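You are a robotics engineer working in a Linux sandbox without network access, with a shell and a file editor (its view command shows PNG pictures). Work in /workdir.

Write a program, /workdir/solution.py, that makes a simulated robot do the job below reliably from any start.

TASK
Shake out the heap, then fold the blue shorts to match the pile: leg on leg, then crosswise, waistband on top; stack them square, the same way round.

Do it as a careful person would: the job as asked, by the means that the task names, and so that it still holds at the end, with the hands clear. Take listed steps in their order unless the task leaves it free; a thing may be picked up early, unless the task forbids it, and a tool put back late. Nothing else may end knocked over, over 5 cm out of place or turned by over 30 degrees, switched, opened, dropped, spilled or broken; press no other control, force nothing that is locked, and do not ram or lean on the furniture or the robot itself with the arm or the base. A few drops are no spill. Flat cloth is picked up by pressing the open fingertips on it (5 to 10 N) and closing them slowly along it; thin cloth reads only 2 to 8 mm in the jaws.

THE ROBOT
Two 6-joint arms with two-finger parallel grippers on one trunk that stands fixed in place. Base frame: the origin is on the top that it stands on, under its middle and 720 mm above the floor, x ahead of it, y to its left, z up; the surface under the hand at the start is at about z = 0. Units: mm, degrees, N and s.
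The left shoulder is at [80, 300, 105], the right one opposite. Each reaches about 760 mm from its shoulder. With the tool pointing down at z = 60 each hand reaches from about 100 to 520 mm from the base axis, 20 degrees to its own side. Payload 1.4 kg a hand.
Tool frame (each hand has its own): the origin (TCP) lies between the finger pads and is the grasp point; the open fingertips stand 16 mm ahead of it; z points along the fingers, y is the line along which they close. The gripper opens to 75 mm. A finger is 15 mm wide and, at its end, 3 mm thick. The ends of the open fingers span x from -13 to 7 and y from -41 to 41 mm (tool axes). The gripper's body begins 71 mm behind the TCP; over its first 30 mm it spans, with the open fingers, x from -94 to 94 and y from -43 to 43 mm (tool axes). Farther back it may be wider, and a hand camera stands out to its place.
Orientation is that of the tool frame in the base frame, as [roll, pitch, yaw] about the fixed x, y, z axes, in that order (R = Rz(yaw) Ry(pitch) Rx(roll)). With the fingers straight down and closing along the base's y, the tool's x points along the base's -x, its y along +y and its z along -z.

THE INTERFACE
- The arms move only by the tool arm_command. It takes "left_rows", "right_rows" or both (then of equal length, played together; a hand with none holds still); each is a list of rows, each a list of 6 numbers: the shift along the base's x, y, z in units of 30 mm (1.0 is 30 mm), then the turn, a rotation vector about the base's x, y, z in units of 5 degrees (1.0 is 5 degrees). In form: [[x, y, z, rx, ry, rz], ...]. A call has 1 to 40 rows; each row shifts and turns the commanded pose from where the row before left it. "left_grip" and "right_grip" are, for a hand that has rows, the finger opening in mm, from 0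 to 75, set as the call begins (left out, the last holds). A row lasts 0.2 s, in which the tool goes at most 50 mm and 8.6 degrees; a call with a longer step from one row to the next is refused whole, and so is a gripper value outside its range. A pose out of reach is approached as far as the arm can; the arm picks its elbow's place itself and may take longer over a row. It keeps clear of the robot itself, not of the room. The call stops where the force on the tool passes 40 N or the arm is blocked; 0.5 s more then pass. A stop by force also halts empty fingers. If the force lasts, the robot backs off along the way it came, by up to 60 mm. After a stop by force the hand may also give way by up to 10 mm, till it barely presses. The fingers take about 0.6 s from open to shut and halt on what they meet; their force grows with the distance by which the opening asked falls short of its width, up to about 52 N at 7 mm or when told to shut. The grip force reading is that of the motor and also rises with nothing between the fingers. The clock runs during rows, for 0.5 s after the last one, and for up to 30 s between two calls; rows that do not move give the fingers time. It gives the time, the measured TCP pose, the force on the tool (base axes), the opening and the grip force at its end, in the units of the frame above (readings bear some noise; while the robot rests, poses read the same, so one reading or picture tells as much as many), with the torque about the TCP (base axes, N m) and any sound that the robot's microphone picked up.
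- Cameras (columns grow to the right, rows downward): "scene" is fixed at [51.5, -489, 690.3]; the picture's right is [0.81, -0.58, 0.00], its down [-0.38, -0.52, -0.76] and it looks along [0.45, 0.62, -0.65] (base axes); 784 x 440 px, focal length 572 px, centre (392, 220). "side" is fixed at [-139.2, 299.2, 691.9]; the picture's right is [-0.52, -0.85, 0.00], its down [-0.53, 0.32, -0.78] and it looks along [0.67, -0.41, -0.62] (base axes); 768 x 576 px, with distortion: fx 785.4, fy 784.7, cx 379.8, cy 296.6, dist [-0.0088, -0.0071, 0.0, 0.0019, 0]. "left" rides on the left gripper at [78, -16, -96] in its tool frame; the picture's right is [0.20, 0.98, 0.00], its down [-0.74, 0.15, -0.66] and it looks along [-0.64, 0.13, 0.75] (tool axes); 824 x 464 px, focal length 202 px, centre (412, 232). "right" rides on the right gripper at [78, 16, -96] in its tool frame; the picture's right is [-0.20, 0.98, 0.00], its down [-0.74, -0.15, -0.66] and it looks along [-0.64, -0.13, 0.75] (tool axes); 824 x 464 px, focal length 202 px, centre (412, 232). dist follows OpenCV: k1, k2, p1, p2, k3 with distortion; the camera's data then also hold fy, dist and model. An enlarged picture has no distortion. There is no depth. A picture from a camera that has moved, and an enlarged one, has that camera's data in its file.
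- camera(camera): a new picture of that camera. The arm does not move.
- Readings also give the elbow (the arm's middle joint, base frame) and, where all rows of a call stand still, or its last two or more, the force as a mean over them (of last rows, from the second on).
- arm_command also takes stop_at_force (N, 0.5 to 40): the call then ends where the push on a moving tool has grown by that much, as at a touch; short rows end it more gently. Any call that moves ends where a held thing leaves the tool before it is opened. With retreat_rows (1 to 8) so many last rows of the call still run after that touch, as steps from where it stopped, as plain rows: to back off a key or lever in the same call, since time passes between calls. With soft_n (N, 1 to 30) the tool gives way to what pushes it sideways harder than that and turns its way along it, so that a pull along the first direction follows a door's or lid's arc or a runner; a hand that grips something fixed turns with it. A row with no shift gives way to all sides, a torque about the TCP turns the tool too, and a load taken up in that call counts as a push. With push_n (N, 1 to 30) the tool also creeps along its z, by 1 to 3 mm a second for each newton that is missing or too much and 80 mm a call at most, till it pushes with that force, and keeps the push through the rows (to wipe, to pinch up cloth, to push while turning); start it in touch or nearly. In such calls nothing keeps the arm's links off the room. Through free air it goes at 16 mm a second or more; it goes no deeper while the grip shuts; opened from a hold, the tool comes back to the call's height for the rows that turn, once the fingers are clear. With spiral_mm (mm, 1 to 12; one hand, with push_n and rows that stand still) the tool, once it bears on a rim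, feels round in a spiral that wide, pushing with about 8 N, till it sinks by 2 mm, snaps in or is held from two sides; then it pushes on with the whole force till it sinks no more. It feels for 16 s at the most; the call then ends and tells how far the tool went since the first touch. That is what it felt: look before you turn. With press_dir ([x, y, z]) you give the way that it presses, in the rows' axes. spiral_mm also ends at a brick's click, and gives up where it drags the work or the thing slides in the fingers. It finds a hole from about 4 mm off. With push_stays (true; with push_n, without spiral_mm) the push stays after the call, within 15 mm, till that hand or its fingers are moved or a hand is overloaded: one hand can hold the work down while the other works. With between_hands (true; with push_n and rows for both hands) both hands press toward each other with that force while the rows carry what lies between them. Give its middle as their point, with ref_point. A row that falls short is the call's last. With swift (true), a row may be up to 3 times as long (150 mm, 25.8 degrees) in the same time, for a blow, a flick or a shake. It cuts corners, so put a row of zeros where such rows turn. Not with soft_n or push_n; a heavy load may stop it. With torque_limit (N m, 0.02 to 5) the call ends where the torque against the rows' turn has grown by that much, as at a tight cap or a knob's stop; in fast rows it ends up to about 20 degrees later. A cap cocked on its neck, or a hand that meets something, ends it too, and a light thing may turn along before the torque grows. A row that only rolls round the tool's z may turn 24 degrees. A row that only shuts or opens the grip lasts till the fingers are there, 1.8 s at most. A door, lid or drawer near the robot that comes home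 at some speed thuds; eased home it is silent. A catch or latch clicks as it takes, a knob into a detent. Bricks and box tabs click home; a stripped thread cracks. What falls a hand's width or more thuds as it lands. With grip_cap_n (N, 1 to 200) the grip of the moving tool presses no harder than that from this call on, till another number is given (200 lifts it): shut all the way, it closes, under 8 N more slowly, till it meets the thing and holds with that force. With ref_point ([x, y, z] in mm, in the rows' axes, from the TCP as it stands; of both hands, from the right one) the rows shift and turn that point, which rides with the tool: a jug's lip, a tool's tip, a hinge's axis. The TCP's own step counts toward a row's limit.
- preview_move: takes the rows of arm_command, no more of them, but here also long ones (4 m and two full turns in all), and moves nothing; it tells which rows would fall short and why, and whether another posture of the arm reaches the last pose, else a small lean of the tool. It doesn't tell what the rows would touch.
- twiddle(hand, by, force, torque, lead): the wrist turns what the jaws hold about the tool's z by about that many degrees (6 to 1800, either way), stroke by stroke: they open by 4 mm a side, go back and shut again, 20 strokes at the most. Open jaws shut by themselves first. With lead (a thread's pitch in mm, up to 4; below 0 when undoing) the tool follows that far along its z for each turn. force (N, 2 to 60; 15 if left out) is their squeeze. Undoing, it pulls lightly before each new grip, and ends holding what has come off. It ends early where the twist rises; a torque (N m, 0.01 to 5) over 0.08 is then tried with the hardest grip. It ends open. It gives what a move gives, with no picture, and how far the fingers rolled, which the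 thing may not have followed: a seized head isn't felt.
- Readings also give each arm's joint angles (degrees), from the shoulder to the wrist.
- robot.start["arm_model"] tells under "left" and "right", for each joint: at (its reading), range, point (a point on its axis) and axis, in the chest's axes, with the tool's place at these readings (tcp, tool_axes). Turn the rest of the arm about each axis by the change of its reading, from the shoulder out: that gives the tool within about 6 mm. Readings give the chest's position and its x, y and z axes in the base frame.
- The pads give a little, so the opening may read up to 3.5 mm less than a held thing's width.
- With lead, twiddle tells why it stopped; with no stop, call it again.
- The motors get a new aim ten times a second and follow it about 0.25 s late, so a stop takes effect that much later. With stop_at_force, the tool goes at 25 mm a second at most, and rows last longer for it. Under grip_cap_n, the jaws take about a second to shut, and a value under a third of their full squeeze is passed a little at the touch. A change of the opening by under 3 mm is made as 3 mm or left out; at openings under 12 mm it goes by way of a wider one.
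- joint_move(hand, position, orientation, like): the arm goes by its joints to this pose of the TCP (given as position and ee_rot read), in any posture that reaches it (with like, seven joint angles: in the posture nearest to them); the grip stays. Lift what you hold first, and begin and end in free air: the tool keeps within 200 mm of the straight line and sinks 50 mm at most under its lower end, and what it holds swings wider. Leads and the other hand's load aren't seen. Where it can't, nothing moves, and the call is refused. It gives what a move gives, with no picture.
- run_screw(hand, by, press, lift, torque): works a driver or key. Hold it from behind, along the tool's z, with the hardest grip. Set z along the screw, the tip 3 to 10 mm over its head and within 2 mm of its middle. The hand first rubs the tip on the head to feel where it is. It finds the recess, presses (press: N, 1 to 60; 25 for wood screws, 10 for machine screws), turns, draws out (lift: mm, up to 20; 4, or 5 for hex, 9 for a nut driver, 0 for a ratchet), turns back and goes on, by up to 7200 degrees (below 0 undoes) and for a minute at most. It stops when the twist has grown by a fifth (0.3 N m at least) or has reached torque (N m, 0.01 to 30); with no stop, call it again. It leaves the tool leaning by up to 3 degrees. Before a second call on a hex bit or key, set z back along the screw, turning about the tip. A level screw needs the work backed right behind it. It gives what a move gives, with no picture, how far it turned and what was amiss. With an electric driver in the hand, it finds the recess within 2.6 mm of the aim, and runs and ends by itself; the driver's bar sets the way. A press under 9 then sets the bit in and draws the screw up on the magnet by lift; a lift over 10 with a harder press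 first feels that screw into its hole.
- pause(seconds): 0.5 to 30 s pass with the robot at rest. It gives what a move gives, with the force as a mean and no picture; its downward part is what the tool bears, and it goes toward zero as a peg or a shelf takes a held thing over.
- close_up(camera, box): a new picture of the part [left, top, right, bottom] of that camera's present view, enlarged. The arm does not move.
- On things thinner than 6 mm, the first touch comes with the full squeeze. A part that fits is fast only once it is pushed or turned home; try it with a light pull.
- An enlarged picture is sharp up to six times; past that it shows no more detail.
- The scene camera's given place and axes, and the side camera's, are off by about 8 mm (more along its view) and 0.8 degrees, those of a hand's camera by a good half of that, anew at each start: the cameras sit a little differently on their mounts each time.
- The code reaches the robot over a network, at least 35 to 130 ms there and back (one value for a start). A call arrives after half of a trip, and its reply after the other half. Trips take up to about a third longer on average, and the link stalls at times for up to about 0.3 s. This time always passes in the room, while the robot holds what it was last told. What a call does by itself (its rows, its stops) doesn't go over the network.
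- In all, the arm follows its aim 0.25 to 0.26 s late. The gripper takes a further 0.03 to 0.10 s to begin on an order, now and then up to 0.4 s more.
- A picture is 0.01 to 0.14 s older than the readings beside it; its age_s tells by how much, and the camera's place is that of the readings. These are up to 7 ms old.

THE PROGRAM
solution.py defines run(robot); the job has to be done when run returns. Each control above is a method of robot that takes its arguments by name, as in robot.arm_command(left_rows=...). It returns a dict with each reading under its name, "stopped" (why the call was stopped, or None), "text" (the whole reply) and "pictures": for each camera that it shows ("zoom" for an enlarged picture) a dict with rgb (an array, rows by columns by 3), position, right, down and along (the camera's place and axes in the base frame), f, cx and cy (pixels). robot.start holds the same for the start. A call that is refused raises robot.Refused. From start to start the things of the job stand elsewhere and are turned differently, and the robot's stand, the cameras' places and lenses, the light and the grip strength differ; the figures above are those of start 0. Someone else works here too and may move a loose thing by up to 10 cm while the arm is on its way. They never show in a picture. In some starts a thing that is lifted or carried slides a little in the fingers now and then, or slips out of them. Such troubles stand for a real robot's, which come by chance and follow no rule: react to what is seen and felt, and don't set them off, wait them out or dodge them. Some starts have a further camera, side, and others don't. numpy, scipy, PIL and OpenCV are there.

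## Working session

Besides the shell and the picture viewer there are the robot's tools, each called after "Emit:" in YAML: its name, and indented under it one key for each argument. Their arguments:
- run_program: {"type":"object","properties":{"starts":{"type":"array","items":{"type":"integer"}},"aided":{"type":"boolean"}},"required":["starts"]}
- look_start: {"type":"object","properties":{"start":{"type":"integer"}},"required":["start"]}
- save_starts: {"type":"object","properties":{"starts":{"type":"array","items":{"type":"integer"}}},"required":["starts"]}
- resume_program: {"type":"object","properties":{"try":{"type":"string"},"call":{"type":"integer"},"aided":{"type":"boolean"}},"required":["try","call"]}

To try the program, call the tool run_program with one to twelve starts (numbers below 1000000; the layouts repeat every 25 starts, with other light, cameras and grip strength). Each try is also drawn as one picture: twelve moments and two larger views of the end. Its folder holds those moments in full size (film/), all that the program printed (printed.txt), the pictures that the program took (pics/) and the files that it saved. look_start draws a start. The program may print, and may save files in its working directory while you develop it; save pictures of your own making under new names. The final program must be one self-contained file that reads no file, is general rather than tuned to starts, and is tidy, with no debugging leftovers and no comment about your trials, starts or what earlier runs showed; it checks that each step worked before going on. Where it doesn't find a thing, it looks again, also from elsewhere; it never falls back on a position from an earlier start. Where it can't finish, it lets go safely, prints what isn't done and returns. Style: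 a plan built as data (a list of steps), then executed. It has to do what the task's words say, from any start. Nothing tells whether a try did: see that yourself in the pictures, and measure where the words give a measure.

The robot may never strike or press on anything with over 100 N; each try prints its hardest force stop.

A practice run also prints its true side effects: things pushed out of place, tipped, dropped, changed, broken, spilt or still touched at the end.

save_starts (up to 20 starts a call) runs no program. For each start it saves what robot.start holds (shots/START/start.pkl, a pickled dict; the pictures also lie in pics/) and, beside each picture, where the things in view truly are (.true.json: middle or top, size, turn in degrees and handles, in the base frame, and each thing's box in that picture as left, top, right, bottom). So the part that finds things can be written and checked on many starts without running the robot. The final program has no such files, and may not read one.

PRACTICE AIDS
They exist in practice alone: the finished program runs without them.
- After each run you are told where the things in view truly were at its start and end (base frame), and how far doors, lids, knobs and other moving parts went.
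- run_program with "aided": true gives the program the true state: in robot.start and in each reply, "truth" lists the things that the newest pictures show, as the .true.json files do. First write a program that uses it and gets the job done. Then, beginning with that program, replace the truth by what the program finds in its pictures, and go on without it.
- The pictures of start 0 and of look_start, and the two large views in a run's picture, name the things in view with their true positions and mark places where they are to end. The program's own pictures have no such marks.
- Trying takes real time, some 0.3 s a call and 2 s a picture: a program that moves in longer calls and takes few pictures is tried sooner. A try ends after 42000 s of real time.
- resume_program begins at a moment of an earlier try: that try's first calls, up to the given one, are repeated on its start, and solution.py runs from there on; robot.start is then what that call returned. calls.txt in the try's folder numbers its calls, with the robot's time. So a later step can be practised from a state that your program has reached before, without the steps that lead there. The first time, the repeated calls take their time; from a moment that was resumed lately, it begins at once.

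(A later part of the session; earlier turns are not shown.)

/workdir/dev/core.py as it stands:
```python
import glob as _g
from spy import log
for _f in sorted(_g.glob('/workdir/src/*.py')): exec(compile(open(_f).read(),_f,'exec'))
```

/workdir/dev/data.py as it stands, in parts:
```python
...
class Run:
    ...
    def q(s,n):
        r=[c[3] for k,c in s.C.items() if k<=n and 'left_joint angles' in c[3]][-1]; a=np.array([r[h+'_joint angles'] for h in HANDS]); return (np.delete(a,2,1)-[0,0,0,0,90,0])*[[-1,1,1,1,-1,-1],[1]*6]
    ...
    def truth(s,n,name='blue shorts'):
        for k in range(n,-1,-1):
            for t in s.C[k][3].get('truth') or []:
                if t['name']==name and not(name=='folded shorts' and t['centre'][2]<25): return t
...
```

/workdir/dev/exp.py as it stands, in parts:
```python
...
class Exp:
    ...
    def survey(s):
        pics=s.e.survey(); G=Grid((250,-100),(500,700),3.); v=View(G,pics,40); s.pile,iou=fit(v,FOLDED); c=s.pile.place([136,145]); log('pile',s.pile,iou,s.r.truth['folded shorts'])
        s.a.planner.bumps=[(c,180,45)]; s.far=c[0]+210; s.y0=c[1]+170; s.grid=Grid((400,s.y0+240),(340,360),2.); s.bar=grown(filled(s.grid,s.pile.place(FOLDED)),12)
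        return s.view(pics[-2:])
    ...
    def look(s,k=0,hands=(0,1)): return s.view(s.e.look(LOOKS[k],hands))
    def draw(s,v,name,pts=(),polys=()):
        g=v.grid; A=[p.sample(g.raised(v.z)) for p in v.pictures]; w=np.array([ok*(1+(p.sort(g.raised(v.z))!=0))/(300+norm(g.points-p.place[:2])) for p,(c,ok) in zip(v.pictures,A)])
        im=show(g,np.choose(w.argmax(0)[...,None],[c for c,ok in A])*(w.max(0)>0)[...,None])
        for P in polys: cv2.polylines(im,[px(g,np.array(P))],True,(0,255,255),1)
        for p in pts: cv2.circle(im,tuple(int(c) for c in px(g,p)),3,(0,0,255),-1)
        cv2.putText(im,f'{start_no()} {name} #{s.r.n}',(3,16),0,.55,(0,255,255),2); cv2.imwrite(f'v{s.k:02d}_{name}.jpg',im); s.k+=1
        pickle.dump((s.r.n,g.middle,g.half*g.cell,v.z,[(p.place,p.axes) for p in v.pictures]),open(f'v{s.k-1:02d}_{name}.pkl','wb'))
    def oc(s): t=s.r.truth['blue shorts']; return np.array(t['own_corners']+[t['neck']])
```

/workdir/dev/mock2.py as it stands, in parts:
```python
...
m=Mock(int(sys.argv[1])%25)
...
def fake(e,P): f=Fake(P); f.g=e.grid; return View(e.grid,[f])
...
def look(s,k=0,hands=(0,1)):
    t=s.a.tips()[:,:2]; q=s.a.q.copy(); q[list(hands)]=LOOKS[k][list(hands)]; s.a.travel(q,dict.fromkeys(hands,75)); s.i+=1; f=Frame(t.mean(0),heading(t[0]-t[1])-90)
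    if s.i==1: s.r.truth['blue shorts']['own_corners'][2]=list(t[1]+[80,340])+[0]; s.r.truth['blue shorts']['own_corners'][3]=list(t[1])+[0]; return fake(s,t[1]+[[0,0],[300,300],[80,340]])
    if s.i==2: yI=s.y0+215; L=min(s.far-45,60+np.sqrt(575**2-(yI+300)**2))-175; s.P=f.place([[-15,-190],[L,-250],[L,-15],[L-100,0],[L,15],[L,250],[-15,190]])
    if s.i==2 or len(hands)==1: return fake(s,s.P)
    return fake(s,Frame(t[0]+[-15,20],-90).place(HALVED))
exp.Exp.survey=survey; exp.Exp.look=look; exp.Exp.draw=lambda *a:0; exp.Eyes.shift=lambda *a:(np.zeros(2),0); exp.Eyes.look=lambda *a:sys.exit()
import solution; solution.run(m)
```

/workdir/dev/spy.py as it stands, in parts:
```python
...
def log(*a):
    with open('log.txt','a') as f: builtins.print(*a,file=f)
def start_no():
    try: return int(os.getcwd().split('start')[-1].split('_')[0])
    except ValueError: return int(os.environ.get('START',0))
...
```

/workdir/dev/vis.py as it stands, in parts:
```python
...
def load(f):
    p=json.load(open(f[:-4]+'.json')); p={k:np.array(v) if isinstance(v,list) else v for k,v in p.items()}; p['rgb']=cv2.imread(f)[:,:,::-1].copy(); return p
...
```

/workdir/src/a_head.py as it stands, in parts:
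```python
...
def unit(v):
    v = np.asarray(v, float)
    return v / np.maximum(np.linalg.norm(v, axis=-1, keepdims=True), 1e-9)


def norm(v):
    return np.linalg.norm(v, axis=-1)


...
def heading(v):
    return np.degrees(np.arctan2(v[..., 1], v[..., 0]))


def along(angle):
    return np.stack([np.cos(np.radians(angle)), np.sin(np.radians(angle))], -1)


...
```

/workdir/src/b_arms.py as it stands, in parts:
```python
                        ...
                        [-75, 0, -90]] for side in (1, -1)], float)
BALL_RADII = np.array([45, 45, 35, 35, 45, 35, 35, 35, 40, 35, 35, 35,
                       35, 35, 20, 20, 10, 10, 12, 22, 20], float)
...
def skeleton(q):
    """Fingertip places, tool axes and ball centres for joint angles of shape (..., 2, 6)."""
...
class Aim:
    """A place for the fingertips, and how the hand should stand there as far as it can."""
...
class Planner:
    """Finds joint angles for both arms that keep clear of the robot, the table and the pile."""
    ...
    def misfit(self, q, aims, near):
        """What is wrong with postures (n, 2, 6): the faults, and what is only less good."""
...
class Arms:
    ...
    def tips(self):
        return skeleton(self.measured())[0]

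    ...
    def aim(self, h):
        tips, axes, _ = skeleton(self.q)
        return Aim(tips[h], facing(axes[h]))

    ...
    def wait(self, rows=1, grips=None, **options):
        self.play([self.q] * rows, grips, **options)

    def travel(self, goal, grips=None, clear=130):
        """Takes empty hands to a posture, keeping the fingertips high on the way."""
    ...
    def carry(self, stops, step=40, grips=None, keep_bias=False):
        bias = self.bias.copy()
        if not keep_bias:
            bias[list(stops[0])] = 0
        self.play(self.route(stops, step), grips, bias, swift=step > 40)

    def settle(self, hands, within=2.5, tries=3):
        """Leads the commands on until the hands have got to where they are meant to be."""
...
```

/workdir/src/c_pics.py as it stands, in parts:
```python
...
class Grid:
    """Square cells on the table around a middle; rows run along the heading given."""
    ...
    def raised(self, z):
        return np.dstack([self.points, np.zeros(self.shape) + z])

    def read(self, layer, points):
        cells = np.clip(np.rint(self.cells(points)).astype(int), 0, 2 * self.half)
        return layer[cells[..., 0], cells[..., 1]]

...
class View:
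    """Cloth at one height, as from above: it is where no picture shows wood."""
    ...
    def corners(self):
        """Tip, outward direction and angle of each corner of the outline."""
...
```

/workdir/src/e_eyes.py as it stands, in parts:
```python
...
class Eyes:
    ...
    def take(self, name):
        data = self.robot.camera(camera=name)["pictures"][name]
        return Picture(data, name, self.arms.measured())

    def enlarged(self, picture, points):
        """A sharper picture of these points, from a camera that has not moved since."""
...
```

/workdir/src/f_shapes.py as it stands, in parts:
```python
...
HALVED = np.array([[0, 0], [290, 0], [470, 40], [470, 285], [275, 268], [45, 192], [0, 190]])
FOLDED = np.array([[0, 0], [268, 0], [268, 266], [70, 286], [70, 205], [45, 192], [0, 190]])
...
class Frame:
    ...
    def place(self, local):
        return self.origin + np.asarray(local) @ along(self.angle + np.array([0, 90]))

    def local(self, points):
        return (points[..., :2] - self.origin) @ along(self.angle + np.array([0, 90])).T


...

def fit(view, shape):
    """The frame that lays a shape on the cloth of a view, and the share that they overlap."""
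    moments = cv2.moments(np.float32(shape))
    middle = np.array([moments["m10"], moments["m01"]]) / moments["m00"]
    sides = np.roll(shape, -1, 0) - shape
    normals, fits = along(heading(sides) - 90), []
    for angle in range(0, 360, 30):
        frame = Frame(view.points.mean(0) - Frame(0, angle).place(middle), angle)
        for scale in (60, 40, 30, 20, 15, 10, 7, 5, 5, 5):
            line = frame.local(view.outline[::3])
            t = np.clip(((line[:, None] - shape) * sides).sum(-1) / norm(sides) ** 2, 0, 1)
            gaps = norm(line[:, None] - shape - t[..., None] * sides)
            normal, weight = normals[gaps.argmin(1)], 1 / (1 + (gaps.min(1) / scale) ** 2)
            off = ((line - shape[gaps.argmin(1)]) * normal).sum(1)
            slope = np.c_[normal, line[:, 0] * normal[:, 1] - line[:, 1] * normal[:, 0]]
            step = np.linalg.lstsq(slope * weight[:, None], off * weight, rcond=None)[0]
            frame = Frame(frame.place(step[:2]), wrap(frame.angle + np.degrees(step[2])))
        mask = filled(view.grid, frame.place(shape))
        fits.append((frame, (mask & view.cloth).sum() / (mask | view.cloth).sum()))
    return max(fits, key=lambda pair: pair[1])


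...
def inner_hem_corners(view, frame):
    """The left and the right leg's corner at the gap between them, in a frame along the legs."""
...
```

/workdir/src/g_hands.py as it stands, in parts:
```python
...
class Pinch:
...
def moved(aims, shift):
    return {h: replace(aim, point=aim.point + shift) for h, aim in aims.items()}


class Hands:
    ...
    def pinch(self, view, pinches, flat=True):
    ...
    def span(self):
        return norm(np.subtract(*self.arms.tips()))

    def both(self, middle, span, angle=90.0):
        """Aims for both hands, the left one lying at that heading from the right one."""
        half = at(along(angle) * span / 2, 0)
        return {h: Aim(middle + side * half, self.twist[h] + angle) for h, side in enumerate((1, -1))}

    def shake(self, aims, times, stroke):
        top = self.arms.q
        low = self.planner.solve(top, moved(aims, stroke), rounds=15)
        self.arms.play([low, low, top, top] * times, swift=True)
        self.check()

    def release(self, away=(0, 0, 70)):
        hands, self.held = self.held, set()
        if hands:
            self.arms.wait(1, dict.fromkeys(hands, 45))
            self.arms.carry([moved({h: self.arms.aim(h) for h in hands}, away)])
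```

View /workdir/view/a.jpg

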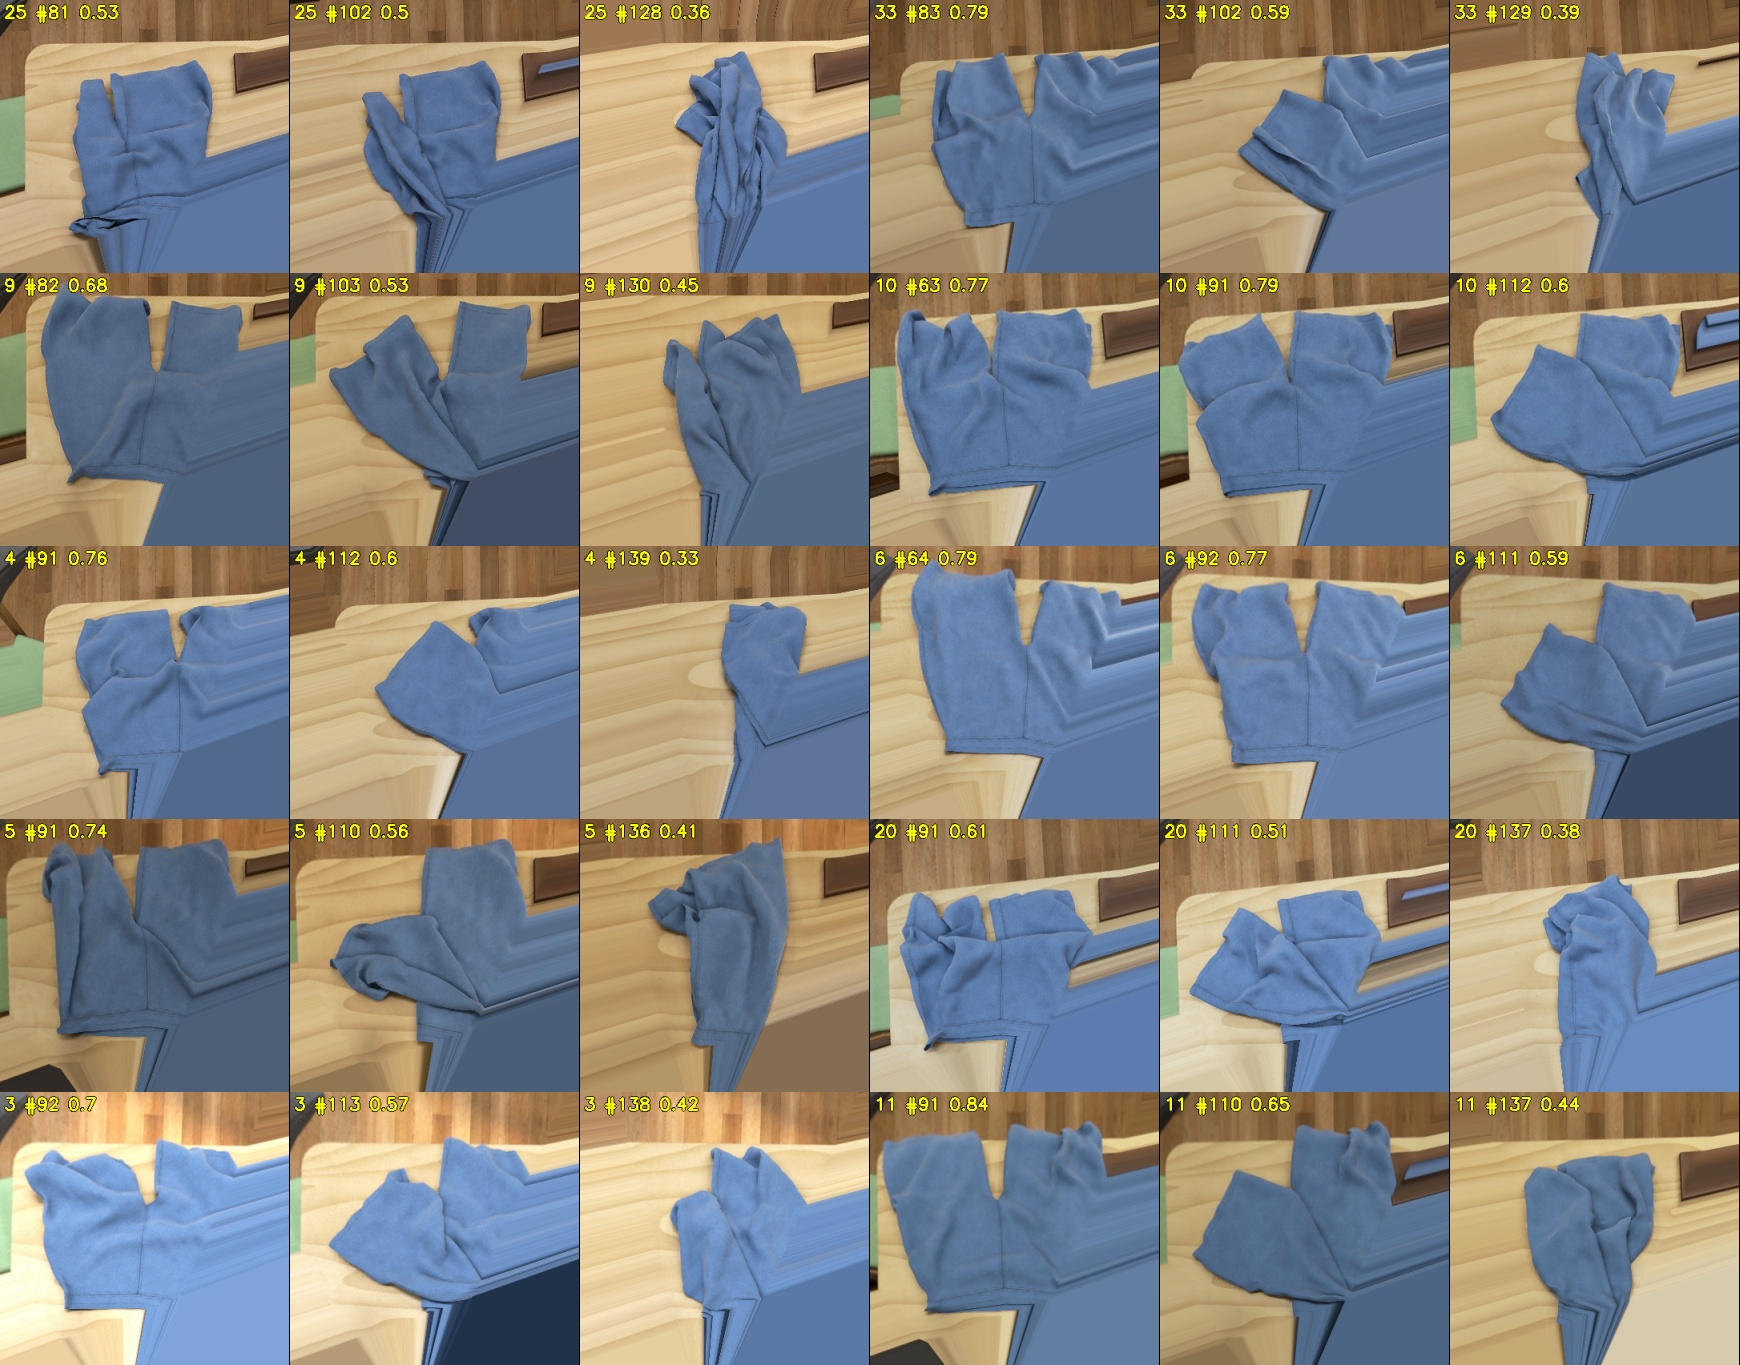

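```bash
cd /workdir; grep -H "STOP\|TROUBLE" runs/0*/log.txt | cut -c6-260; grep -il "slip\|slid" runs/*/printed.txt runs/*/calls.txt | head; cat runs/011_start3/printed.txt | head -20
```

```text
010_start10/log.txt:#133 t=169.0 real=3082 cpu=0.31 22 {'swift': True} L[192. 144.  32.] F[-1. -2. -0.] w2.2 R[155.  21.  37.] F[ 1.  1. -1.] w2.5 STOP stopped in row 22 (right hand): the arm was blocked; the commanded pose is now the measured one the rig
010_start12/log.txt:#41 t=40.5 real=978 cpu=0.10 12 {'swift': True} L[398. 190. 549.] F[ 1. -3. -1.] w4.8 R[399. -11. 522.] F[-0.  2. -5.] w4.0 STOP stopped in row 12 (right hand): the arm was blocked; the commanded pose is now the measured one stops so f
011_start12/log.txt:#26 t=33.8 real=543 cpu=0.27 13 {'swift': True} L[287. 431. 279.] F[ 1. -0.  0.] w75.0 R[400. -36. 570.] F[-0.  0. -1.] w3.6 STOP stopped in row 13 (right hand): the arm was blocked; the commanded pose is now the measured one stops so 
011_start12/log.txt:TROUBLE the arms were stopped (stopped in row 13 (right hand): the arm was blocked; the commanded pose is now the measured one)
011_start20/log.txt:TROUBLE the left hand holds no cloth
011_start25/log.txt:TROUBLE the cloth is out of reach
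011_start3/log.txt:TROUBLE the left hand holds no cloth
011_start33/log.txt:TROUBLE the left hand holds no cloth
011_start5/log.txt:#96 t=136.0 real=2141 cpu=0.19 19 {'swift': True} L[380. 386. 399.] F[-2. -0. -2.] w0.0 R[380. -49. 386.] F[ 0.  0. -2.] w28.9 STOP stopped in row 19 (left hand): the held thing left the tool; the commanded pose is now the measured one 
011_start5/log.txt:TROUBLE the arms were stopped (stopped in row 19 (left hand): the held thing left the tool; the commanded pose is now the measured one)
the left hand holds no cloth
```

```bash
cd /workdir && for s in 20 3 33 5; do echo == $s; grep -v "camera\|close_up" runs/011_start$s/log.txt | tail -7 | cut -c1-200; done; cat > /tmp/t.py <<'E'
import sys; sys.path.insert(0,'/workdir/dev')
from data import *
# distance of the held corner from the fingertips over time
for run in('010','011'):
  for s in [25,33,12,9,10,23,4,6,5,20,3,11]:
    R=Run(run,s); o=[]
    for n in R.shots[7:]:
        t=R.truth(n); tips=skeleton(R.q(n))[0]; r=[c[3] for k,c in R.C.items() if k<=n and 'left_joint angles' in c[3]][-1]
        if r['right_grip_width']<12: o.append(f"{n}:{norm(tips[1]-t['own_corners'][3]):.0f}/{r['right_grip_width']}")
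    print(run,s,*o[:9])
E
python3 /tmp/t.py
```

```text
== 20
#64 t=92.4 real=1371 cpu=0.00 3  L[187. 188.  54.] F[-0. -1.  1.] w50.0 R[348. 148.  23.] F[ 0. -1.  3.] w74.8  left hand out of reach, approached as far as the arm can: row 1 (row 1: the arm would me
#65 t=93.3 real=1391 cpu=0.00 2  L[187. 188.  54.] F[-1. -0.  1.] w50.0 R[348. 148.  21.] F[-2. -4.  8.] w74.8  left hand out of reach, approached as far as the arm can: row 1 (row 1: the arm would me
#66 t=94.1 real=1406 cpu=0.00 1  L[186. 187.  54.] F[ 0. -2.  0.] w50.0 R[348. 148.  20.] F[-1. -1.  9.] w74.5 
pressed {0: array([-6.1, -0.4, 42.9]), 1: array([-3.3, -1.3,  4.5])}
#67 t=96.9 real=1469 cpu=0.00 1 {'left_grip': 0, 'right_grip': 0, 'grip_cap_n': 50} L[186. 188.  53.] F[-1. -0.  0.] w0.0 R[350. 161.  21.] F[-1.  2. 11.] w7.6 
#70 t=98.9 real=1525 cpu=0.02 4  L[205. 162. 134.] F[-0.  0. -2.] w0.0 R[347. 155.  46.] F[ 0.  0. -1.] w6.8 
TROUBLE the left hand holds no cloth
== 3
#77 t=110.2 real=1657 cpu=0.00 1  L[162.  82.  39.] F[ 0. -0. -0.] w49.9 R[279.  86.  32.] F[ 1. -0.  2.] w74.9 
#78 t=111.0 real=1674 cpu=0.00 1  L[164.  82.  41.] F[-0. -1. -1.] w49.9 R[281.  86.  31.] F[-1.  0.  2.] w74.9 
#79 t=112.7 real=1713 cpu=0.02 5  L[168.  80.  31.] F[-4.  3. 10.] w49.5 R[286.  86.  22.] F[ 0. -1. 15.] w74.9 
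pressed {0: array([  8.1, -12.7,  17.8]), 1: array([5.2, 1.5, 7.6])}
#80 t=115.0 real=1816 cpu=0.00 1 {'left_grip': 0, 'right_grip': 0, 'grip_cap_n': 50} L[164.  86.  22.] F[-1.  0.  8.] w0.0 R[287.  87.  20.] F[-0. -2. 15.] w5.9 
#83 t=116.7 real=1879 cpu=0.02 4  L[158.  92.  58.] F[ 1.  1. -1.] w0.0 R[283.  83.  46.] F[ 1.  0. -2.] w5.1 
TROUBLE the left hand holds no cloth
== 33
#100 t=141.5 real=2177 cpu=0.02 3  L[323. 198.  41.] F[0. 1. 0.] w35.5 R[279. -63.  43.] F[ 1. -1.  1.] w35.9 
#101 t=142.3 real=2193 cpu=0.00 1  L[324. 198.  41.] F[-0. -0.  1.] w35.5 R[277. -62.  40.] F[1. 0. 1.] w35.9 
#102 t=143.9 real=2227 cpu=0.02 5  L[322. 198.  24.] F[ 0.  0. 15.] w35.5 R[276. -61.  24.] F[ 1. -2. 14.] w35.9 
pressed {0: array([0.2, 0.9, 8. ]), 1: array([1.7, 0.9, 8.2])}
#103 t=145.3 real=2256 cpu=0.00 1 {'left_grip': 0, 'right_grip': 0, 'grip_cap_n': 50} L[320. 188.  24.] F[-1. -1. 15.] w0.0 R[279. -53.  23.] F[ 0. -1. 14.] w2.3 
#106 t=146.9 real=2289 cpu=0.03 4  L[320. 197.  57.] F[ 0.  0. -2.] w0.0 R[276. -60.  56.] F[-1. -1. -0.] w2.3 
TROUBLE the left hand holds no cloth
== 5
#91 t=126.4 real=1995 cpu=0.00 1  L[172. 118. 267.] F[ 2. -1. -2.] w7.8 R[509.  91.  31.] F[-1.  0.  4.] w75.1 
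#92 t=128.0 real=2020 cpu=0.02 5  L[172. 118. 267.] F[ 2.  0. -2.] w8.2 R[505.  92.  16.] F[-1.  1. 11.] w74.8 
pressed {1: array([-6. ,  4.2,  1.6])}
#93 t=129.8 real=2051 cpu=0.00 1 {'right_grip': 0, 'grip_cap_n': 50} L[172. 118. 267.] F[ 2.  0. -4.] w8.2 R[505.  92.  15.] F[-2. -1. 12.] w31.3 
#95 t=131.2 real=2078 cpu=0.02 4  L[173. 118. 267.] F[ 2. -1. -2.] w7.8 R[506.  92.  38.] F[-1. -0.  1.] w30.9 
#96 t=136.0 real=2141 cpu=0.19 19 {'swift': True} L[380. 386. 399.] F[-2. -0. -2.] w0.0 R[380. -49. 386.] F[ 0.  0. -2.] w28.9 STOP stopped in row 19 (left hand): the held thing left the tool; the com
TROUBLE the arms were stopped (stopped in row 19 (left hand): the held thing left the tool; the commanded pose is now the measured one)
010 25 28:12/3.6 32:11/3.4 35:12/3.4 40:11/3.4 44:23/3.3 45:23/3.3 46:23/3.3 66:26/4.0 67:26/4.0
010 33 27:6/6.2 31:12/2.7 35:11/2.7 41:12/2.7 45:15/2.7 46:15/2.7 47:16/2.7 68:10/3.1 69:10/3.1
010 12 39:37/7.0
010 9 40:6/2.5 44:17/2.1 45:17/2.1 46:17/2.1 67:22/5.3 68:22/5.3 72:23/5.1 73:23/5.1 74:23/5.1
010 10 27:7/3.8 32:4/2.0 34:4/2.0 36:4/2.0 40:12/2.0 42:12/2.0 45:10/2.0 49:11/2.0 53:9/2.0
010 23 27:22/2.9 32:47/2.5 34:46/2.5 36:46/2.5 40:29/2.5 42:30/2.5 45:34/2.5 49:31/2.5 53:55/2.5
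010 4 28:15/7.1 33:28/5.3 35:29/5.3 37:29/5.3 41:21/5.1 43:21/5.1 46:23/5.1 50:22/5.1 54:26/5.3
010 6 27:21/4.1 32:18/4.1 34:18/4.1 36:18/4.1 40:15/3.8 42:16/3.8 45:15/3.8 50:15/3.8 54:10/3.8
010 5 28:13/3.1 33:16/1.7 35:16/1.7 37:15/1.7 41:13/1.7 43:13/1.7 45:12/1.7 50:13/1.7 54:19/1.7
010 20 28:13/2.7 33:34/1.9 35:33/1.9 37:34/1.9 41:34/1.9 43:34/1.9 45:33/1.9 49:33/1.9 53:36/1.9
010 3 28:11/5.9 33:12/3.5 35:12/3.5 37:12/3.5 41:8/3.1 43:8/3.1 46:8/3.1 50:8/3.1 54:11/3.1
010 11 27:13/3.4 32:23/3.2 34:23/3.2 36:23/3.2 40:13/3.0 42:12/3.0 45:13/3.0 49:13/3.0 53:22/3.0
011 25 24:12/4.2 32:15/3.4 35:16/3.4 40:16/3.4
011 33 23:2/6.6 31:5/2.7 35:5/2.7 39:5/2.7 79:239/5.5 80:239/5.5 84:283/5.1 85:282/5.1 86:281/5.1
011 12 24:32/4.2
011 9 24:6/1.6 32:9/1.6 36:9/1.6 41:9/1.6 82:145/3.0 83:145/3.0 87:180/3.0 88:180/3.0 89:180/3.0
011 10 24:8/1.6 32:5/1.6 36:6/1.6 41:7/1.6 63:330/4.9 64:330/4.9 68:422/4.2 69:422/4.2 70:423/4.2
011 23 24:21/2.9 32:24/2.7 36:24/2.7 40:23/2.7 74:219/3.6 91:381/4.3 95:494/3.4 96:498/3.4 97:497/3.4
011 4 24:15/4.8 32:23/2.9 36:24/3.1 40:24/3.1 80:206/4.9 81:206/4.9 85:474/3.2 86:472/3.2 87:472/3.2
011 6 24:16/3.5 32:9/3.2 36:9/3.2 40:8/3.2 62:323/3.2 63:323/3.2 68:344/3.2 69:336/3.2 70:332/3.2
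011 5 24:9/3.1 32:11/3.1 36:11/3.1 42:11/3.1 77:258/8.5
011 20 24:10/2.2 32:16/2.2 35:15/2.2 40:16/2.2 68:205/7.6 69:206/7.6
011 3 24:13/4.7 32:13/2.7 36:13/2.7 40:13/2.7 81:184/5.9 82:184/5.9
011 11 24:15/3.0 32:8/2.9 36:7/2.9 40:8/2.9 99:230/4.0 100:230/4.0 103:254/3.8 104:253/3.8 105:253/3.8
```

```bash
cd /workdir && python3 - <<'E'
import re
p='src/b_arms.py'; s=open(p).read()
s=s.replace("[45, 45, 35, 35, 45, 35, 35, 35, 40, 35, 35, 35,","[45, 45, 35, 35, 55, 50, 42, 35, 40, 35, 38, 35,")
open(p,'w').write(s)
p='src/f_shapes.py'; s=open(p).read()
s=s.replace("def fit(view, shape):","def fit(view, shape, angles=range(0, 360, 30)):").replace("for angle in range(0, 360, 30):\n        frame","for angle in angles:\n        frame")
open(p,'w').write(s)
p='src/g_hands.py'; s=open(p).read()
s=s.replace('''    def both(self, middle, span, angle=90.0):''','''    def both(self, middle, span, angle=90.0, lean=(0, 0)):''').replace('''return {h: Aim(middle + side * half, self.twist[h] + angle) for h, side in enumerate((1, -1))}''','''return {h: Aim(middle + side * half, self.twist[h] + angle, lean=lean)
                for h, side in enumerate((1, -1))}''')
s=s.replace('''    def release(self, away=(0, 0, 70)):
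        hands, self.held = self.held, set()
        if hands:
            self.arms.wait(1, dict.fromkeys(hands, 45))
            self.arms.carry([moved({h: self.arms.aim(h) for h in hands}, away)])''','''    def release(self, way=((0, 0, 70),), opening=45):
        aims, self.held = {h: self.arms.aim(h) for h in self.held}, set()
        if aims:
            self.arms.wait(1, dict.fromkeys(aims, opening))
            self.arms.carry([moved(aims, shift) for shift in way], keep_bias=True)''')
open(p,'w').write(s)
E
cat > solution.py <<'E'
import sys; sys.path.insert(0,'/workdir/dev')
from exp import *
STARTS=[25,9,10,23,4,6,5,20,11,1,7,21]
def run(robot):
    try: job(robot)
    except Trouble as t: log('TROUBLE',t); print(t)
def job(robot):
    k=STARTS.index(start_no()); e=Exp(robot); a,h=e.a,e.h; v=e.survey(); far,y0=e.far,e.y0; G=k%2; flat=k//2%2; iron=k%3==0
    tip,out,_=min(v.corners(),key=lambda c:norm(c[0]-e.oc()[3,:2])); e.draw(v,'heap',[tip])
    h.pinch(v,{1:Pinch(tip-8*out,heading(out)+90,45) if G else Pinch(tip-13*out,heading(out),50,0,-.3*out)})
    end=np.array([175,y0+50.]); back=along(40)
    def drag(yaw,first=False):
        top={1:Aim(np.array([400,y0+200,600.]),yaw)}; h.carry([moved({1:a.aim(1)},[-30,-30,150] if first else [60,50,200]),top],60)
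        if first: h.shake(top,2,(50,0,-90)); a.travel(np.array([LOOKS[2][0],a.q[1]]))
        h.carry([{1:Aim(at(end+d*back,z),yaw)} for d,z in[(430,480),(200,170),(0,25)]],60)
        v=e.look(2,[0]); oc=e.oc(); tip,out,_=min(v.corners(),key=lambda c:norm(c[0]-oc[2,:2])); bad=max(0,norm(tip-oc[2,:2])-20)+2*oc[2,2]+max(0,90-norm(oc[0]-oc[2]))
        e.draw(v,f'trail_G{G}_{yaw}_bad{bad:.0f}',[oc[2]],[oc[[0,0],:2]+[[0,5],[0,-5]]]); return bad,yaw,v,tip,out
    tries=[drag(y,i==0) for i,y in enumerate([[140,100,60],[-50,90,130]][G] if k<6 else [[60,140,100],[130,-50,90]][G])]
    best=min(tries,key=lambda t:t[0]); _,_,v,tip,out=tries[-1] if tries[-1][0]<max(30,best[0]+10) else drag(best[1]); oc=e.oc()[:,:2]
    if norm(tip-oc[2])>40: out=unit(oc[2]-oc[3]); tip=oc[2]+12*out
    h.pinch(v,{0:Pinch(tip-14*out,heading(out),45)})
    yI=y0+235; xI=min(far-35,80+np.sqrt(600**2-(yI+300)**2)); span=min(h.span()+40,385)
    top=h.both(np.array([400,yI,570]),span); h.carry([h.both(at(a.tips().mean(0),300),h.span()),top],60); h.shake(top,3,(50,0,-90)); log('span',h.span()); span=min(span,h.span()+12)
    way=[[620,470],[480,370],[330,190]]
    xb=245+.5*max(0,xI-430); z=470-(xI-xb); bk=(z-(xb-160))/2
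    if flat: way+=[[230,70],[150,20]]; h.carry([h.both(np.array([x,yI,z]),span) for x,z in way],45); e.e.take('scene'); way=[[190,130]]
    else: way=[[620,470],[480,370],[380,280]]
    way+=[[xb,z],[xb+bk,z-bk],[160,14]]; log('way',xI,way)
    h.carry([h.both(np.array([x,yI,z]),span) for x,z in way],45); waist=Frame(np.array([160,yI]),0); h.release()
    def features(v):
        line=waist.local(v.outline); M=waist.place([np.median(line[(abs(line[:,1])<30)&(line[:,0]<70),0]),0]); return M,inner_hem_corners(v,waist)
    v=e.look(); M,(Il,Ir)=features(v); e.draw(v,f'spread{flat}',[M,waist.place(Il),waist.place(Ir)]); log('I',Il,Ir); ax=along(0)
    if v.area<120000: return
    if norm(Il-Ir)>40:
        h.pinch(v,{0:Pinch(waist.place(Il+[-16,12]),-20,45)}); h.carry([{0:replace(a.aim(0),point=at(waist.place(Ir+[-16,8]),15))}]); h.release()
        v=e.look(); M,I2=features(v); Il=Ir; e.draw(v,'paired',[M,*waist.place(I2)])
    M[1]=e.oc()[4,1]; h.pinch(v,{0:Pinch(M+16*ax,0,40,-90),1:Pinch(waist.place((Il+Ir)/2+[-20,0]),0,min(75,60+norm(Il-Ir)),-90)})
    t=a.tips(); m=t.mean(0); ang=heading(t[0]-t[1])%360; yM=y0+275
    top=h.both(np.array([390,yM,390]),455); h.carry([h.both(np.array([370,m[1],200]),h.span()+50,ang-25),h.both(np.array([380,yM,330]),420,120),top],50); h.shake(top,2,(30,0,-60)); log('span',h.span()); span=min(455,h.span()+15)
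    for c in('scene','left','right'): e.e.take(c)
    way=[[min(far+30,650),300],[min(far+30,650),150],[300,100]] if iron else [[590,300],[400,180],[270,60]]
    h.carry([h.both(np.array([x,yM,z]),span,90,(.6,0)) for x,z in way+[[205,16]]],45); h.release([(-35,0,8),(-35,0,70)],25)
    v=e.look(); f,iou=fit(v,HALVED,[-90]); log('halved',f,iou); P=f.local(v.points); row=P[abs(P[:,0]-268)<10,1]; lo,hi=row.min(),row.max()
    ends=f.place([[268,hi-18],[268,lo+15]]); e.draw(v,f'half{iou*100:.0f}_i{iron:d}',ends,[f.place(HALVED)])
    op=[40,50][k//2%2]; h.pinch(v,{i:Pinch(ends[i],f.angle,op,90) for i in(0,1)}); log('span',h.span(),hi-lo-33); span=hi-lo-33; L=268-op/2
    stop=lambda s,z:h.both(at(e.pile.place([s,15+span/2]),z),span,e.pile.angle+90)
    h.carry([h.both(at(ends.mean(0),330),span,f.angle+110),stop(-40,L+90)],45)
    for c in('scene','left','right'): e.e.take(c)
    h.carry([stop(-5,L+45),stop(L-45,95),stop(L,62)],30); a.settle((0,1),4,1)
    for c in('left','right'): e.e.take(c)
    h.release([at(along(e.pile.angle)*40,5),at(along(e.pile.angle)*40,70)],35)
    pics=e.e.look(LOOKS[2]); g=Grid(e.pile.place([136,145]),(255,270),1.5,e.pile.angle); v=View(g,[e.e.enlarged(pics[1],g.raised(50)[::20,::20].reshape(-1,3))],50); e.draw(v,'end',[],[e.pile.place(FOLDED)]); e.e.take('scene')
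E
python3 - <<'E'
s=open('/workdir/dev/mock2.py').read()
a=s.index("    if s.i==1:"); b=s.index("exp.Exp.survey=")
s=s[:a]+'''    if len(hands)==1: s.i=0; s.r.truth['blue shorts']['own_corners'][2]=list(t[1]+[150,310])+[0]; s.r.truth['blue shorts']['own_corners'][3]=list(t[1])+[0]; return fake(s,t[1]+[[0,0],[350,200],[150,310]])
    if s.i==1: yI=s.y0+235; L=min(s.far-35,80+np.sqrt(600**2-(yI+300)**2))-160; s.r.truth['blue shorts']['neck']=[150,yI,0]; return fake(s,f.place([[-15,-190],[L,-250],[L,-15],[L-100,0],[L,15],[L,250],[-15,190]]))
    return fake(s,Frame(t[0]+[20,20],-90).place(HALVED))
'''+s[b:]
open('/workdir/dev/mock2.py','w').write(s)
E
for s in 4 1 20; do python3 dev/mock2.py $s; echo == $s; grep -v "camera\|shift\|pressed" /tmp/mock/log.txt | awk '/^pinch|TROUBLE|way/{print;next} {for(i=1;i<=NF;i++) if($i=="fault" && ($(i+1)>3 || $(i+3)>25)) print}' | sed 's/F\[0 0 0\]//g' | cut -c1-240; tail -1 /tmp/mock/log.txt | cut -c1-250; done
```

```text
== 4
pinch 0.9 [[30.0, -10.0, 80.0, 80.0, 0.0, 0.0], [55.0, 43.0, 70.0, 60.0, 10.0, 53.0]] {1: (array([318.,  77.,   0.]), 0, 2)}
pinch 0.4 [[-33.0, 20.0, 106.0, 54.0, -1.0, 37.0], [55.0, -3.0, 127.0, 56.0, -0.0, -5.0]] {0: (array([330., 156.,   0.]), -71, -70)}
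way 570.1877191444111 [[620, 470], [480, 370], [380, 280], [np.float64(315.09385957220553), np.float64(214.90614042779447)], [np.float64(345.0), np.float64(185.0)], [160, 14]]
pinch 4.0 [[-55.0, 17.0, 114.0, 56.0, 9.0, -54.0], [38.0, 66.0, 30.0, 55.0, 17.0, 28.0]] {0: (array([162.,  46.,   0.]), 0, 0), 1: (array([549.,  45.,   0.]), 0, 6)}
#33 t=80.4 real=3 cpu=0.02 5  L[171.  49.   5.]  w40 R[522.  33. -23.]  w75  fault 26.4 jump 2 q [[-54, 18, 115, 54, 7, -54], [38, 69, 31, 58, 16, 28]]
#34 t=81.2 real=3 cpu=0.00 1 {'left_grip': 0, 'right_grip': 0, 'grip_cap_n': 50} L[171.  49.   5.]  w4 R[522.  33. -23.]  w4  fault 26.4 jump 0 q [[-54, 18, 115, 54, 7, -54], [38, 69, 31, 58, 16, 28]]
#45 t=98.2 real=3 cpu=0.06 15  L[173. 321. 100.]  w25 R[ 170. -141.  102.]  w25  fault 6.7 jump 5 q [[25, -9, 125, 86, 21, 51], [43, -23, 128, 74, 0, 111]]
pinch 2.1 [[-31.0, 38.0, 78.0, 55.0, 14.0, 56.0], [69.0, 32.0, 88.0, 53.0, -3.0, -23.0]] {0: (array([440.,  65.,   0.]), -90, -88), 1: (array([205.,  65.,   0.]), 90, 92)}
#62 t=124.0 real=4 cpu=0.04 7  L[ 575. -247.  138.] F[0 0 0] w35 R[ 578. -490.  147.] F[0 0 0] w35  fault 0.0 jump 9 q [[-45, 70, 30, 12, -5, -115], [-16, 51, 30, 81, 1, -115]]
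== 1
pinch 1.1 [[30.0, -10.0, 80.0, 80.0, 0.0, 0.0], [72.0, 65.0, 30.0, 63.0, -6.0, -16.0]] {1: (array([229., 240.,   0.]), 90, 89)}
#11 t=25.2 real=1 cpu=0.20 20 {'swift': True} L[280. 472. 324.]  w75 R[175. -20.  41.]  w4  fault 5.1 jump 27 q [[66, -17, 90, 83, 36, -108], [74, 16, 106, 60, 0, -55]]
#14 t=35.8 real=1 cpu=0.21 20 {'swift': True} L[280. 472. 324.]  w75 R[175. -20.  41.]  w4  fault 14.3 jump 27 q [[66, -17, 90, 83, 36, -108], [60, 8, 116, 58, 0, 108]]
#17 t=46.4 real=2 cpu=0.17 22 {'swift': True} L[280. 472. 324.]  w75 R[175. -20.  41.]  w4  fault 9.4 jump 25 q [[66, -17, 90, 83, 36, -108], [70, 20, 101, 61, 0, -20]]
pinch 0.9 [[-14.0, 10.0, 119.0, 51.0, -1.0, 56.0], [70.0, 19.0, 102.0, 60.0, -0.0, -20.0]] {0: (array([328., 275.,   0.]), -71, -70)}
way 459.17673979293613 [[620, 470], [480, 370], [380, 280], [np.float64(259.58836989646807), np.float64(270.41163010353193)], [np.float64(345.0), np.float64(185.0)], [160, 14]]
#29 t=74.0 real=2 cpu=0.04 9  L[161. 360.  98.]  w45 R[161. -22. 100.]  w45  fault 4.3 jump 5 q [[43, -7, 124, 86, 19, 49], [73, 14, 95, 72, -3, -34]]
pinch 5.0 [[-43.0, -11.0, 140.0, 51.0, -0.0, -44.0], [55.0, 67.0, 30.0, 56.0, 22.0, 36.0]] {0: (array([160., 165.,   0.]), 0, 1), 1: (array([439., 166.,   0.]), 0, 13)}
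#33 t=84.4 real=3 cpu=0.04 6  L[160. 168.  11.]  w40 R[415. 148. -23.]  w75  fault 74.9 jump 4 q [[-44, -11, 141, 50, -1, -44], [55, 69, 31, 59, 21, 37]]
#34 t=85.2 real=3 cpu=0.00 1 {'left_grip': 0, 'right_grip': 0, 'grip_cap_n': 50} L[160. 168.  11.]  w4 R[415. 148. -23.]  w4  fault 74.9 jump 0 q [[-44, -11, 141, 50, -1, -44], [55, 69, 31, 59, 21, 37]]
pinch 2.9 [[-18.0, 30.0, 90.0, 56.0, 10.0, 69.0], [72.0, 40.0, 76.0, 39.0, -9.0, -18.0]] {0: (array([440., 184.,   0.]), -90, -88), 1: (array([205., 184.,   0.]), 90, 92)}
#54 t=119.6 real=4 cpu=0.39 27 {'swift': True} L[ 147. -131.  351.]  w4 R[ 144. -373.  346.]  w4  fault 6931.9 jump 354 q [[-71, 22, 35, 85, 4, -92], [178, -29, 105, 162, -11, 65]]
#58 t=124.8 real=4 cpu=0.16 23  L[ 433. -127.   77.]  w4 R[ 445. -365.   78.]  w4  fault 6643.6 jump 178 q [[-45, 59, 30, 68, 1, -63], [-2, 22, 90, 68, 5, -115]]
#62 t=127.4 real=4 cpu=0.05 6  L[ 471. -124.  146.] F[0 0 0] w35 R[ 484. -365.  148.] F[0 0 0] w35  fault 0.0 jump 11 q [[-41, 53, 30, 65, 1, -81], [-3, 28, 65, 83, 1, -115]]
== 20
pinch 1.6 [[30.0, -10.0, 80.0, 80.0, 0.0, 0.0], [54.0, 65.0, 30.0, 63.0, -13.0, -30.0]] {1: (array([377., 173.,   0.]), 90, 86)}
#11 t=24.8 real=1 cpu=0.20 20 {'swift': True} L[280. 472. 324.]  w75 R[175. -29.  41.]  w4  fault 0.1 jump 26 q [[66, -17, 90, 83, 36, -108], [74, 14, 108, 59, 0, -56]]
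#14 t=35.6 real=1 cpu=0.19 21 {'swift': True} L[280. 472. 324.]  w75 R[175. -29.  41.]  w4  fault 3.7 jump 22 q [[66, -17, 90, 83, 36, -108], [59, 6, 118, 58, 0, 107]]
pinch 0.8 [[-15.0, 11.0, 119.0, 51.0, -1.0, 54.0], [70.0, 17.0, 104.0, 59.0, -0.0, -20.0]] {0: (array([328., 266.,   0.]), -71, -70)}
way 469.9538434225261 [[190, 130], [np.float64(264.97692171126306), np.float64(265.02307828873694)], [np.float64(345.0), np.float64(185.0)], [160, 14]]
#31 t=78.0 real=3 cpu=0.05 9  L[160. 352.  97.]  w45 R[161. -31. 100.]  w45  fault 9.1 jump 6 q [[45, -9, 126, 86, 23, 54], [72, 12, 97, 72, -4, -36]]
pinch 4.8 [[-44.0, -8.0, 138.0, 51.0, 1.0, -44.0], [54.0, 67.0, 30.0, 56.0, 23.0, 37.0]] {0: (array([160., 156.,   0.]), 0, 0), 1: (array([449., 157.,   0.]), 0, 12)}
#35 t=88.2 real=3 cpu=0.03 6  L[161. 160.  10.]  w40 R[424. 140. -23.]  w75  fault 78.2 jump 5 q [[-45, -9, 140, 50, -1, -45], [54, 69, 32, 59, 22, 38]]
#36 t=89.0 real=3 cpu=0.00 1 {'left_grip': 0, 'right_grip': 0, 'grip_cap_n': 50} L[161. 160.  10.]  w4 R[424. 140. -23.]  w4  fault 78.2 jump 0 q [[-45, -9, 140, 50, -1, -45], [54, 69, 32, 59, 22, 38]]
pinch 2.7 [[-19.0, 31.0, 89.0, 56.0, 10.0, 68.0], [72.0, 40.0, 77.0, 40.0, -8.0, -18.0]] {0: (array([440., 175.,   0.]), -90, -88), 1: (array([205., 175.,   0.]), 90, 92)}
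#56 t=123.0 real=5 cpu=0.37 27 {'swift': True} L[ 216. -131.  345.]  w4 R[ 204. -373.  344.]  w4  fault 6874.4 jump 188 q [[-63, 26, 30, 85, 4, -91], [0, -49, 97, 85, 12, -115]]
#64 t=130.6 real=5 cpu=0.05 6  L[ 534. -139.  144.] F[0 0 0] w35 R[ 536. -381.  148.] F[0 0 0] w35  fault 0.0 jump 7 q [[-39, 57, 30, 50, 0, -89], [-5, 39, 47, 85, 1, -115]]
```

```bash
cd /workdir && cat > /tmp/t.py <<'E'
import sys; sys.path.insert(0,'/workdir/dev')
from data import *
P=Planner(); g=np.stack(np.meshgrid(np.arange(-84,60,3),np.arange(30,171,3),np.arange(-20,86,5)),-1).reshape(-1,3)
q=np.zeros((len(g),2,6)); q[:,0]=PARKED[0]; q[:,1,1:4]=g; q[:,1,0]=-30
tips,axes,b=skeleton(q); r=(tips[:,1,:2]-BASES[1,:2])@along(-30); z=tips[:,1,2]; sel=(r<260)&(r>0)&(z>50)&(z<420); q=q[sel]; r=r[sel]; z=z[sel]; axes=axes[sel]
for roll in(0,-110):
  q[:,1,5]=roll; f=np.concatenate([(P.misfit(q[i:i+2000],{},q[0])[0]**2).sum(1) for i in range(0,len(q),2000)])
  for Z in(100,150,200,250,290,320,350,400):
    m=(abs(z-Z)<6)&(f<1); i=np.flatnonzero(m)[r[m].argmin()]; m2=abs(z-Z)<6; print(roll,Z,r[i].round(),q[i,1],'unconstrained',r[m2].min().round())
import json
for s in range(25):
    T=[t for f in glob.glob(f'shots/{s}/pics/*.true.json') for t in json.load(open(f))['things'] if t['name']=='folded shorts' and t['centre'][2]>25]
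    if T:
        t=T[0]; F=Frame(Frame(np.array(t['centre'][:2]),t['yaw']-90).place([-136,-145]),t['yaw']-90); print(s,t['centre'],t['yaw'],t['size'],'near R',norm(F.place([0,15])-BASES[1,:2]).round(),'far L',norm(F.place([248,250])-BASES[0,:2]).round())
E
python3 /tmp/t.py; python3 -c "
import pickle; s=pickle.load(open('/workdir/shots/0/start.pkl','rb')); print([j['range'] for j in s['arm_model']['right']['joints']] if 'joints' in s['arm_model']['right'] else s['arm_model']['right'])"
```

```text
0 100 143.0 [-30.   0. 114.  85.   0.   0.] unconstrained 54.0
0 150 134.0 [-30. -27. 114.  85.   0.   0.] unconstrained 56.0
0 200 94.0 [-30. -57. 114.  85.   0.   0.] unconstrained 50.0
0 250 30.0 [-30. -84. 108.  85.   0.   0.] unconstrained 30.0
0 290 32.0 [-30. -84. 105.  80.   0.   0.] unconstrained 32.0
0 320 0.0 [-30. -81.  93.  85.   0.   0.] unconstrained 0.0
0 350 6.0 [-30. -81.  93.  80.   0.   0.] unconstrained 6.0
0 400 0.0 [-30. -78.  87.  75.   0.   0.] unconstrained 0.0
-110 100 89.0 [ -30.  -15.  126.   85.    0. -110.] unconstrained 54.0
-110 150 69.0 [ -30.  -69.  126.   85.    0. -110.] unconstrained 56.0
-110 200 50.0 [ -30.  -84.  120.   85.    0. -110.] unconstrained 50.0
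-110 250 30.0 [ -30.  -84.  108.   85.    0. -110.] unconstrained 30.0
-110 290 32.0 [ -30.  -84.  105.   80.    0. -110.] unconstrained 32.0
-110 320 0.0 [ -30.  -81.   93.   85.    0. -110.] unconstrained 0.0
-110 350 6.0 [ -30.  -81.   93.   80.    0. -110.] unconstrained 6.0
-110 400 0.0 [ -30.  -78.   87.   75.    0. -110.] unconstrained 0.0
0 [438.0, -299.0, 34.0] 93.0 [317.0, 278.0, 16.0] near R 284.0 far L 688.0
1 [329.0, -240.0, 34.0] 92.0 [317.0, 278.0, 16.0] near R 157.0 far L 573.0
2 [357.0, -284.0, 34.0] 90.0 [317.0, 278.0, 16.0] near R 197.0 far L 630.0
3 [391.0, -302.0, 34.0] 87.0 [317.0, 278.0, 16.0] near R 226.0 far L 674.0
4 [433.0, -359.0, 34.0] 89.0 [317.0, 278.0, 16.0] near R 300.0 far L 739.0
5 [404.0, -276.0, 34.0] 93.0 [317.0, 278.0, 16.0] near R 243.0 far L 648.0
6 [441.0, -354.0, 34.0] 97.0 [317.0, 278.0, 16.0] near R 329.0 far L 719.0
7 [338.0, -361.0, 34.0] 94.0 [317.0, 278.0, 16.0] near R 251.0 far L 669.0
8 [443.0, -360.0, 34.0] 95.0 [317.0, 278.0, 16.0] near R 328.0 far L 730.0
9 [449.0, -299.0, 34.0] 91.0 [317.0, 278.0, 16.0] near R 287.0 far L 701.0
10 [450.0, -295.0, 34.0] 93.0 [317.0, 278.0, 16.0] near R 292.0 far L 693.0
11 [388.0, -271.0, 34.0] 94.0 [317.0, 278.0, 16.0] near R 230.0 far L 630.0
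12 [447.0, -342.0, 34.0] 94.0 [317.0, 278.0, 16.0] near R 317.0 far L 722.0
13 [510.0, -101.0, 34.0] 138.0 [317.0, 278.0, 16.0] near R 456.0 far L 511.0
14 [346.0, -314.0, 34.0] 92.0 [317.0, 278.0, 16.0] near R 214.0 far L 641.0
15 [334.0, -343.0, 34.0] 92.0 [317.0, 278.0, 16.0] near R 228.0 far L 657.0
16 [394.0, -256.0, 34.0] 95.0 [317.0, 278.0, 16.0] near R 231.0 far L 621.0
17 [387.0, -245.0, 34.0] 88.0 [317.0, 278.0, 16.0] near R 199.0 far L 627.0
18 [349.0, -272.0, 34.0] 94.0 [317.0, 278.0, 16.0] near R 197.0 far L 605.0
19 [338.0, -340.0, 34.0] 87.0 [317.0, 278.0, 16.0] near R 212.0 far L 670.0
20 [394.0, -249.0, 34.0] 89.0 [317.0, 278.0, 16.0] near R 210.0 far L 632.0
21 [300.0, -274.0, 34.0] 91.0 [317.0, 278.0, 16.0] near R 150.0 far L 584.0
23 [439.0, -284.0, 34.0] 90.0 [317.0, 278.0, 16.0] near R 268.0 far L 686.0
24 [383.0, -287.0, 34.0] 90.0 [317.0, 278.0, 16.0] near R 221.0 far L 649.0
{'at': [0.47, 25.95, 0.0, 73.76, 81.38, 89.22, 0.95], 'range': [[-148.0, 173.0], [-88.0, 118.0], [0.0, 0.0], [2.0, 175.0], [-88.0, 88.0], [2.0, 178.0], [-118.0, 118.0]], 'point': [[60.0, -300.0, -40.9], [80.0, -299.8, 0.0], [80.0, -299.8, 0.0], [195.5, -298.9, 237.4], [447.1, -296.8, 255.2], [485.2, -296.5, 180.5], [445.1, -296.3, 146.0]], 'axis': [[0.0, 0.0, 1.0], [-0.0083, 1.0, 0.0], [0.0, 0.0, 0.0], [-0.0083, 1.0, 0.0], [-0.0083, 1.0, 0.0], [-0.9998, -0.0083, 0.0189], [-0.019, 0.0134, -0.9997]], 'slides': [False, False, False, False, False, False, False], 'tcp': [398.6, -294.2, 15.8], 'tool_axes': [[-0.9998, 0.0084, 0.0191], [0.0086, 0.9999, 0.0133], [-0.019, 0.0134, -0.9997]]}
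```

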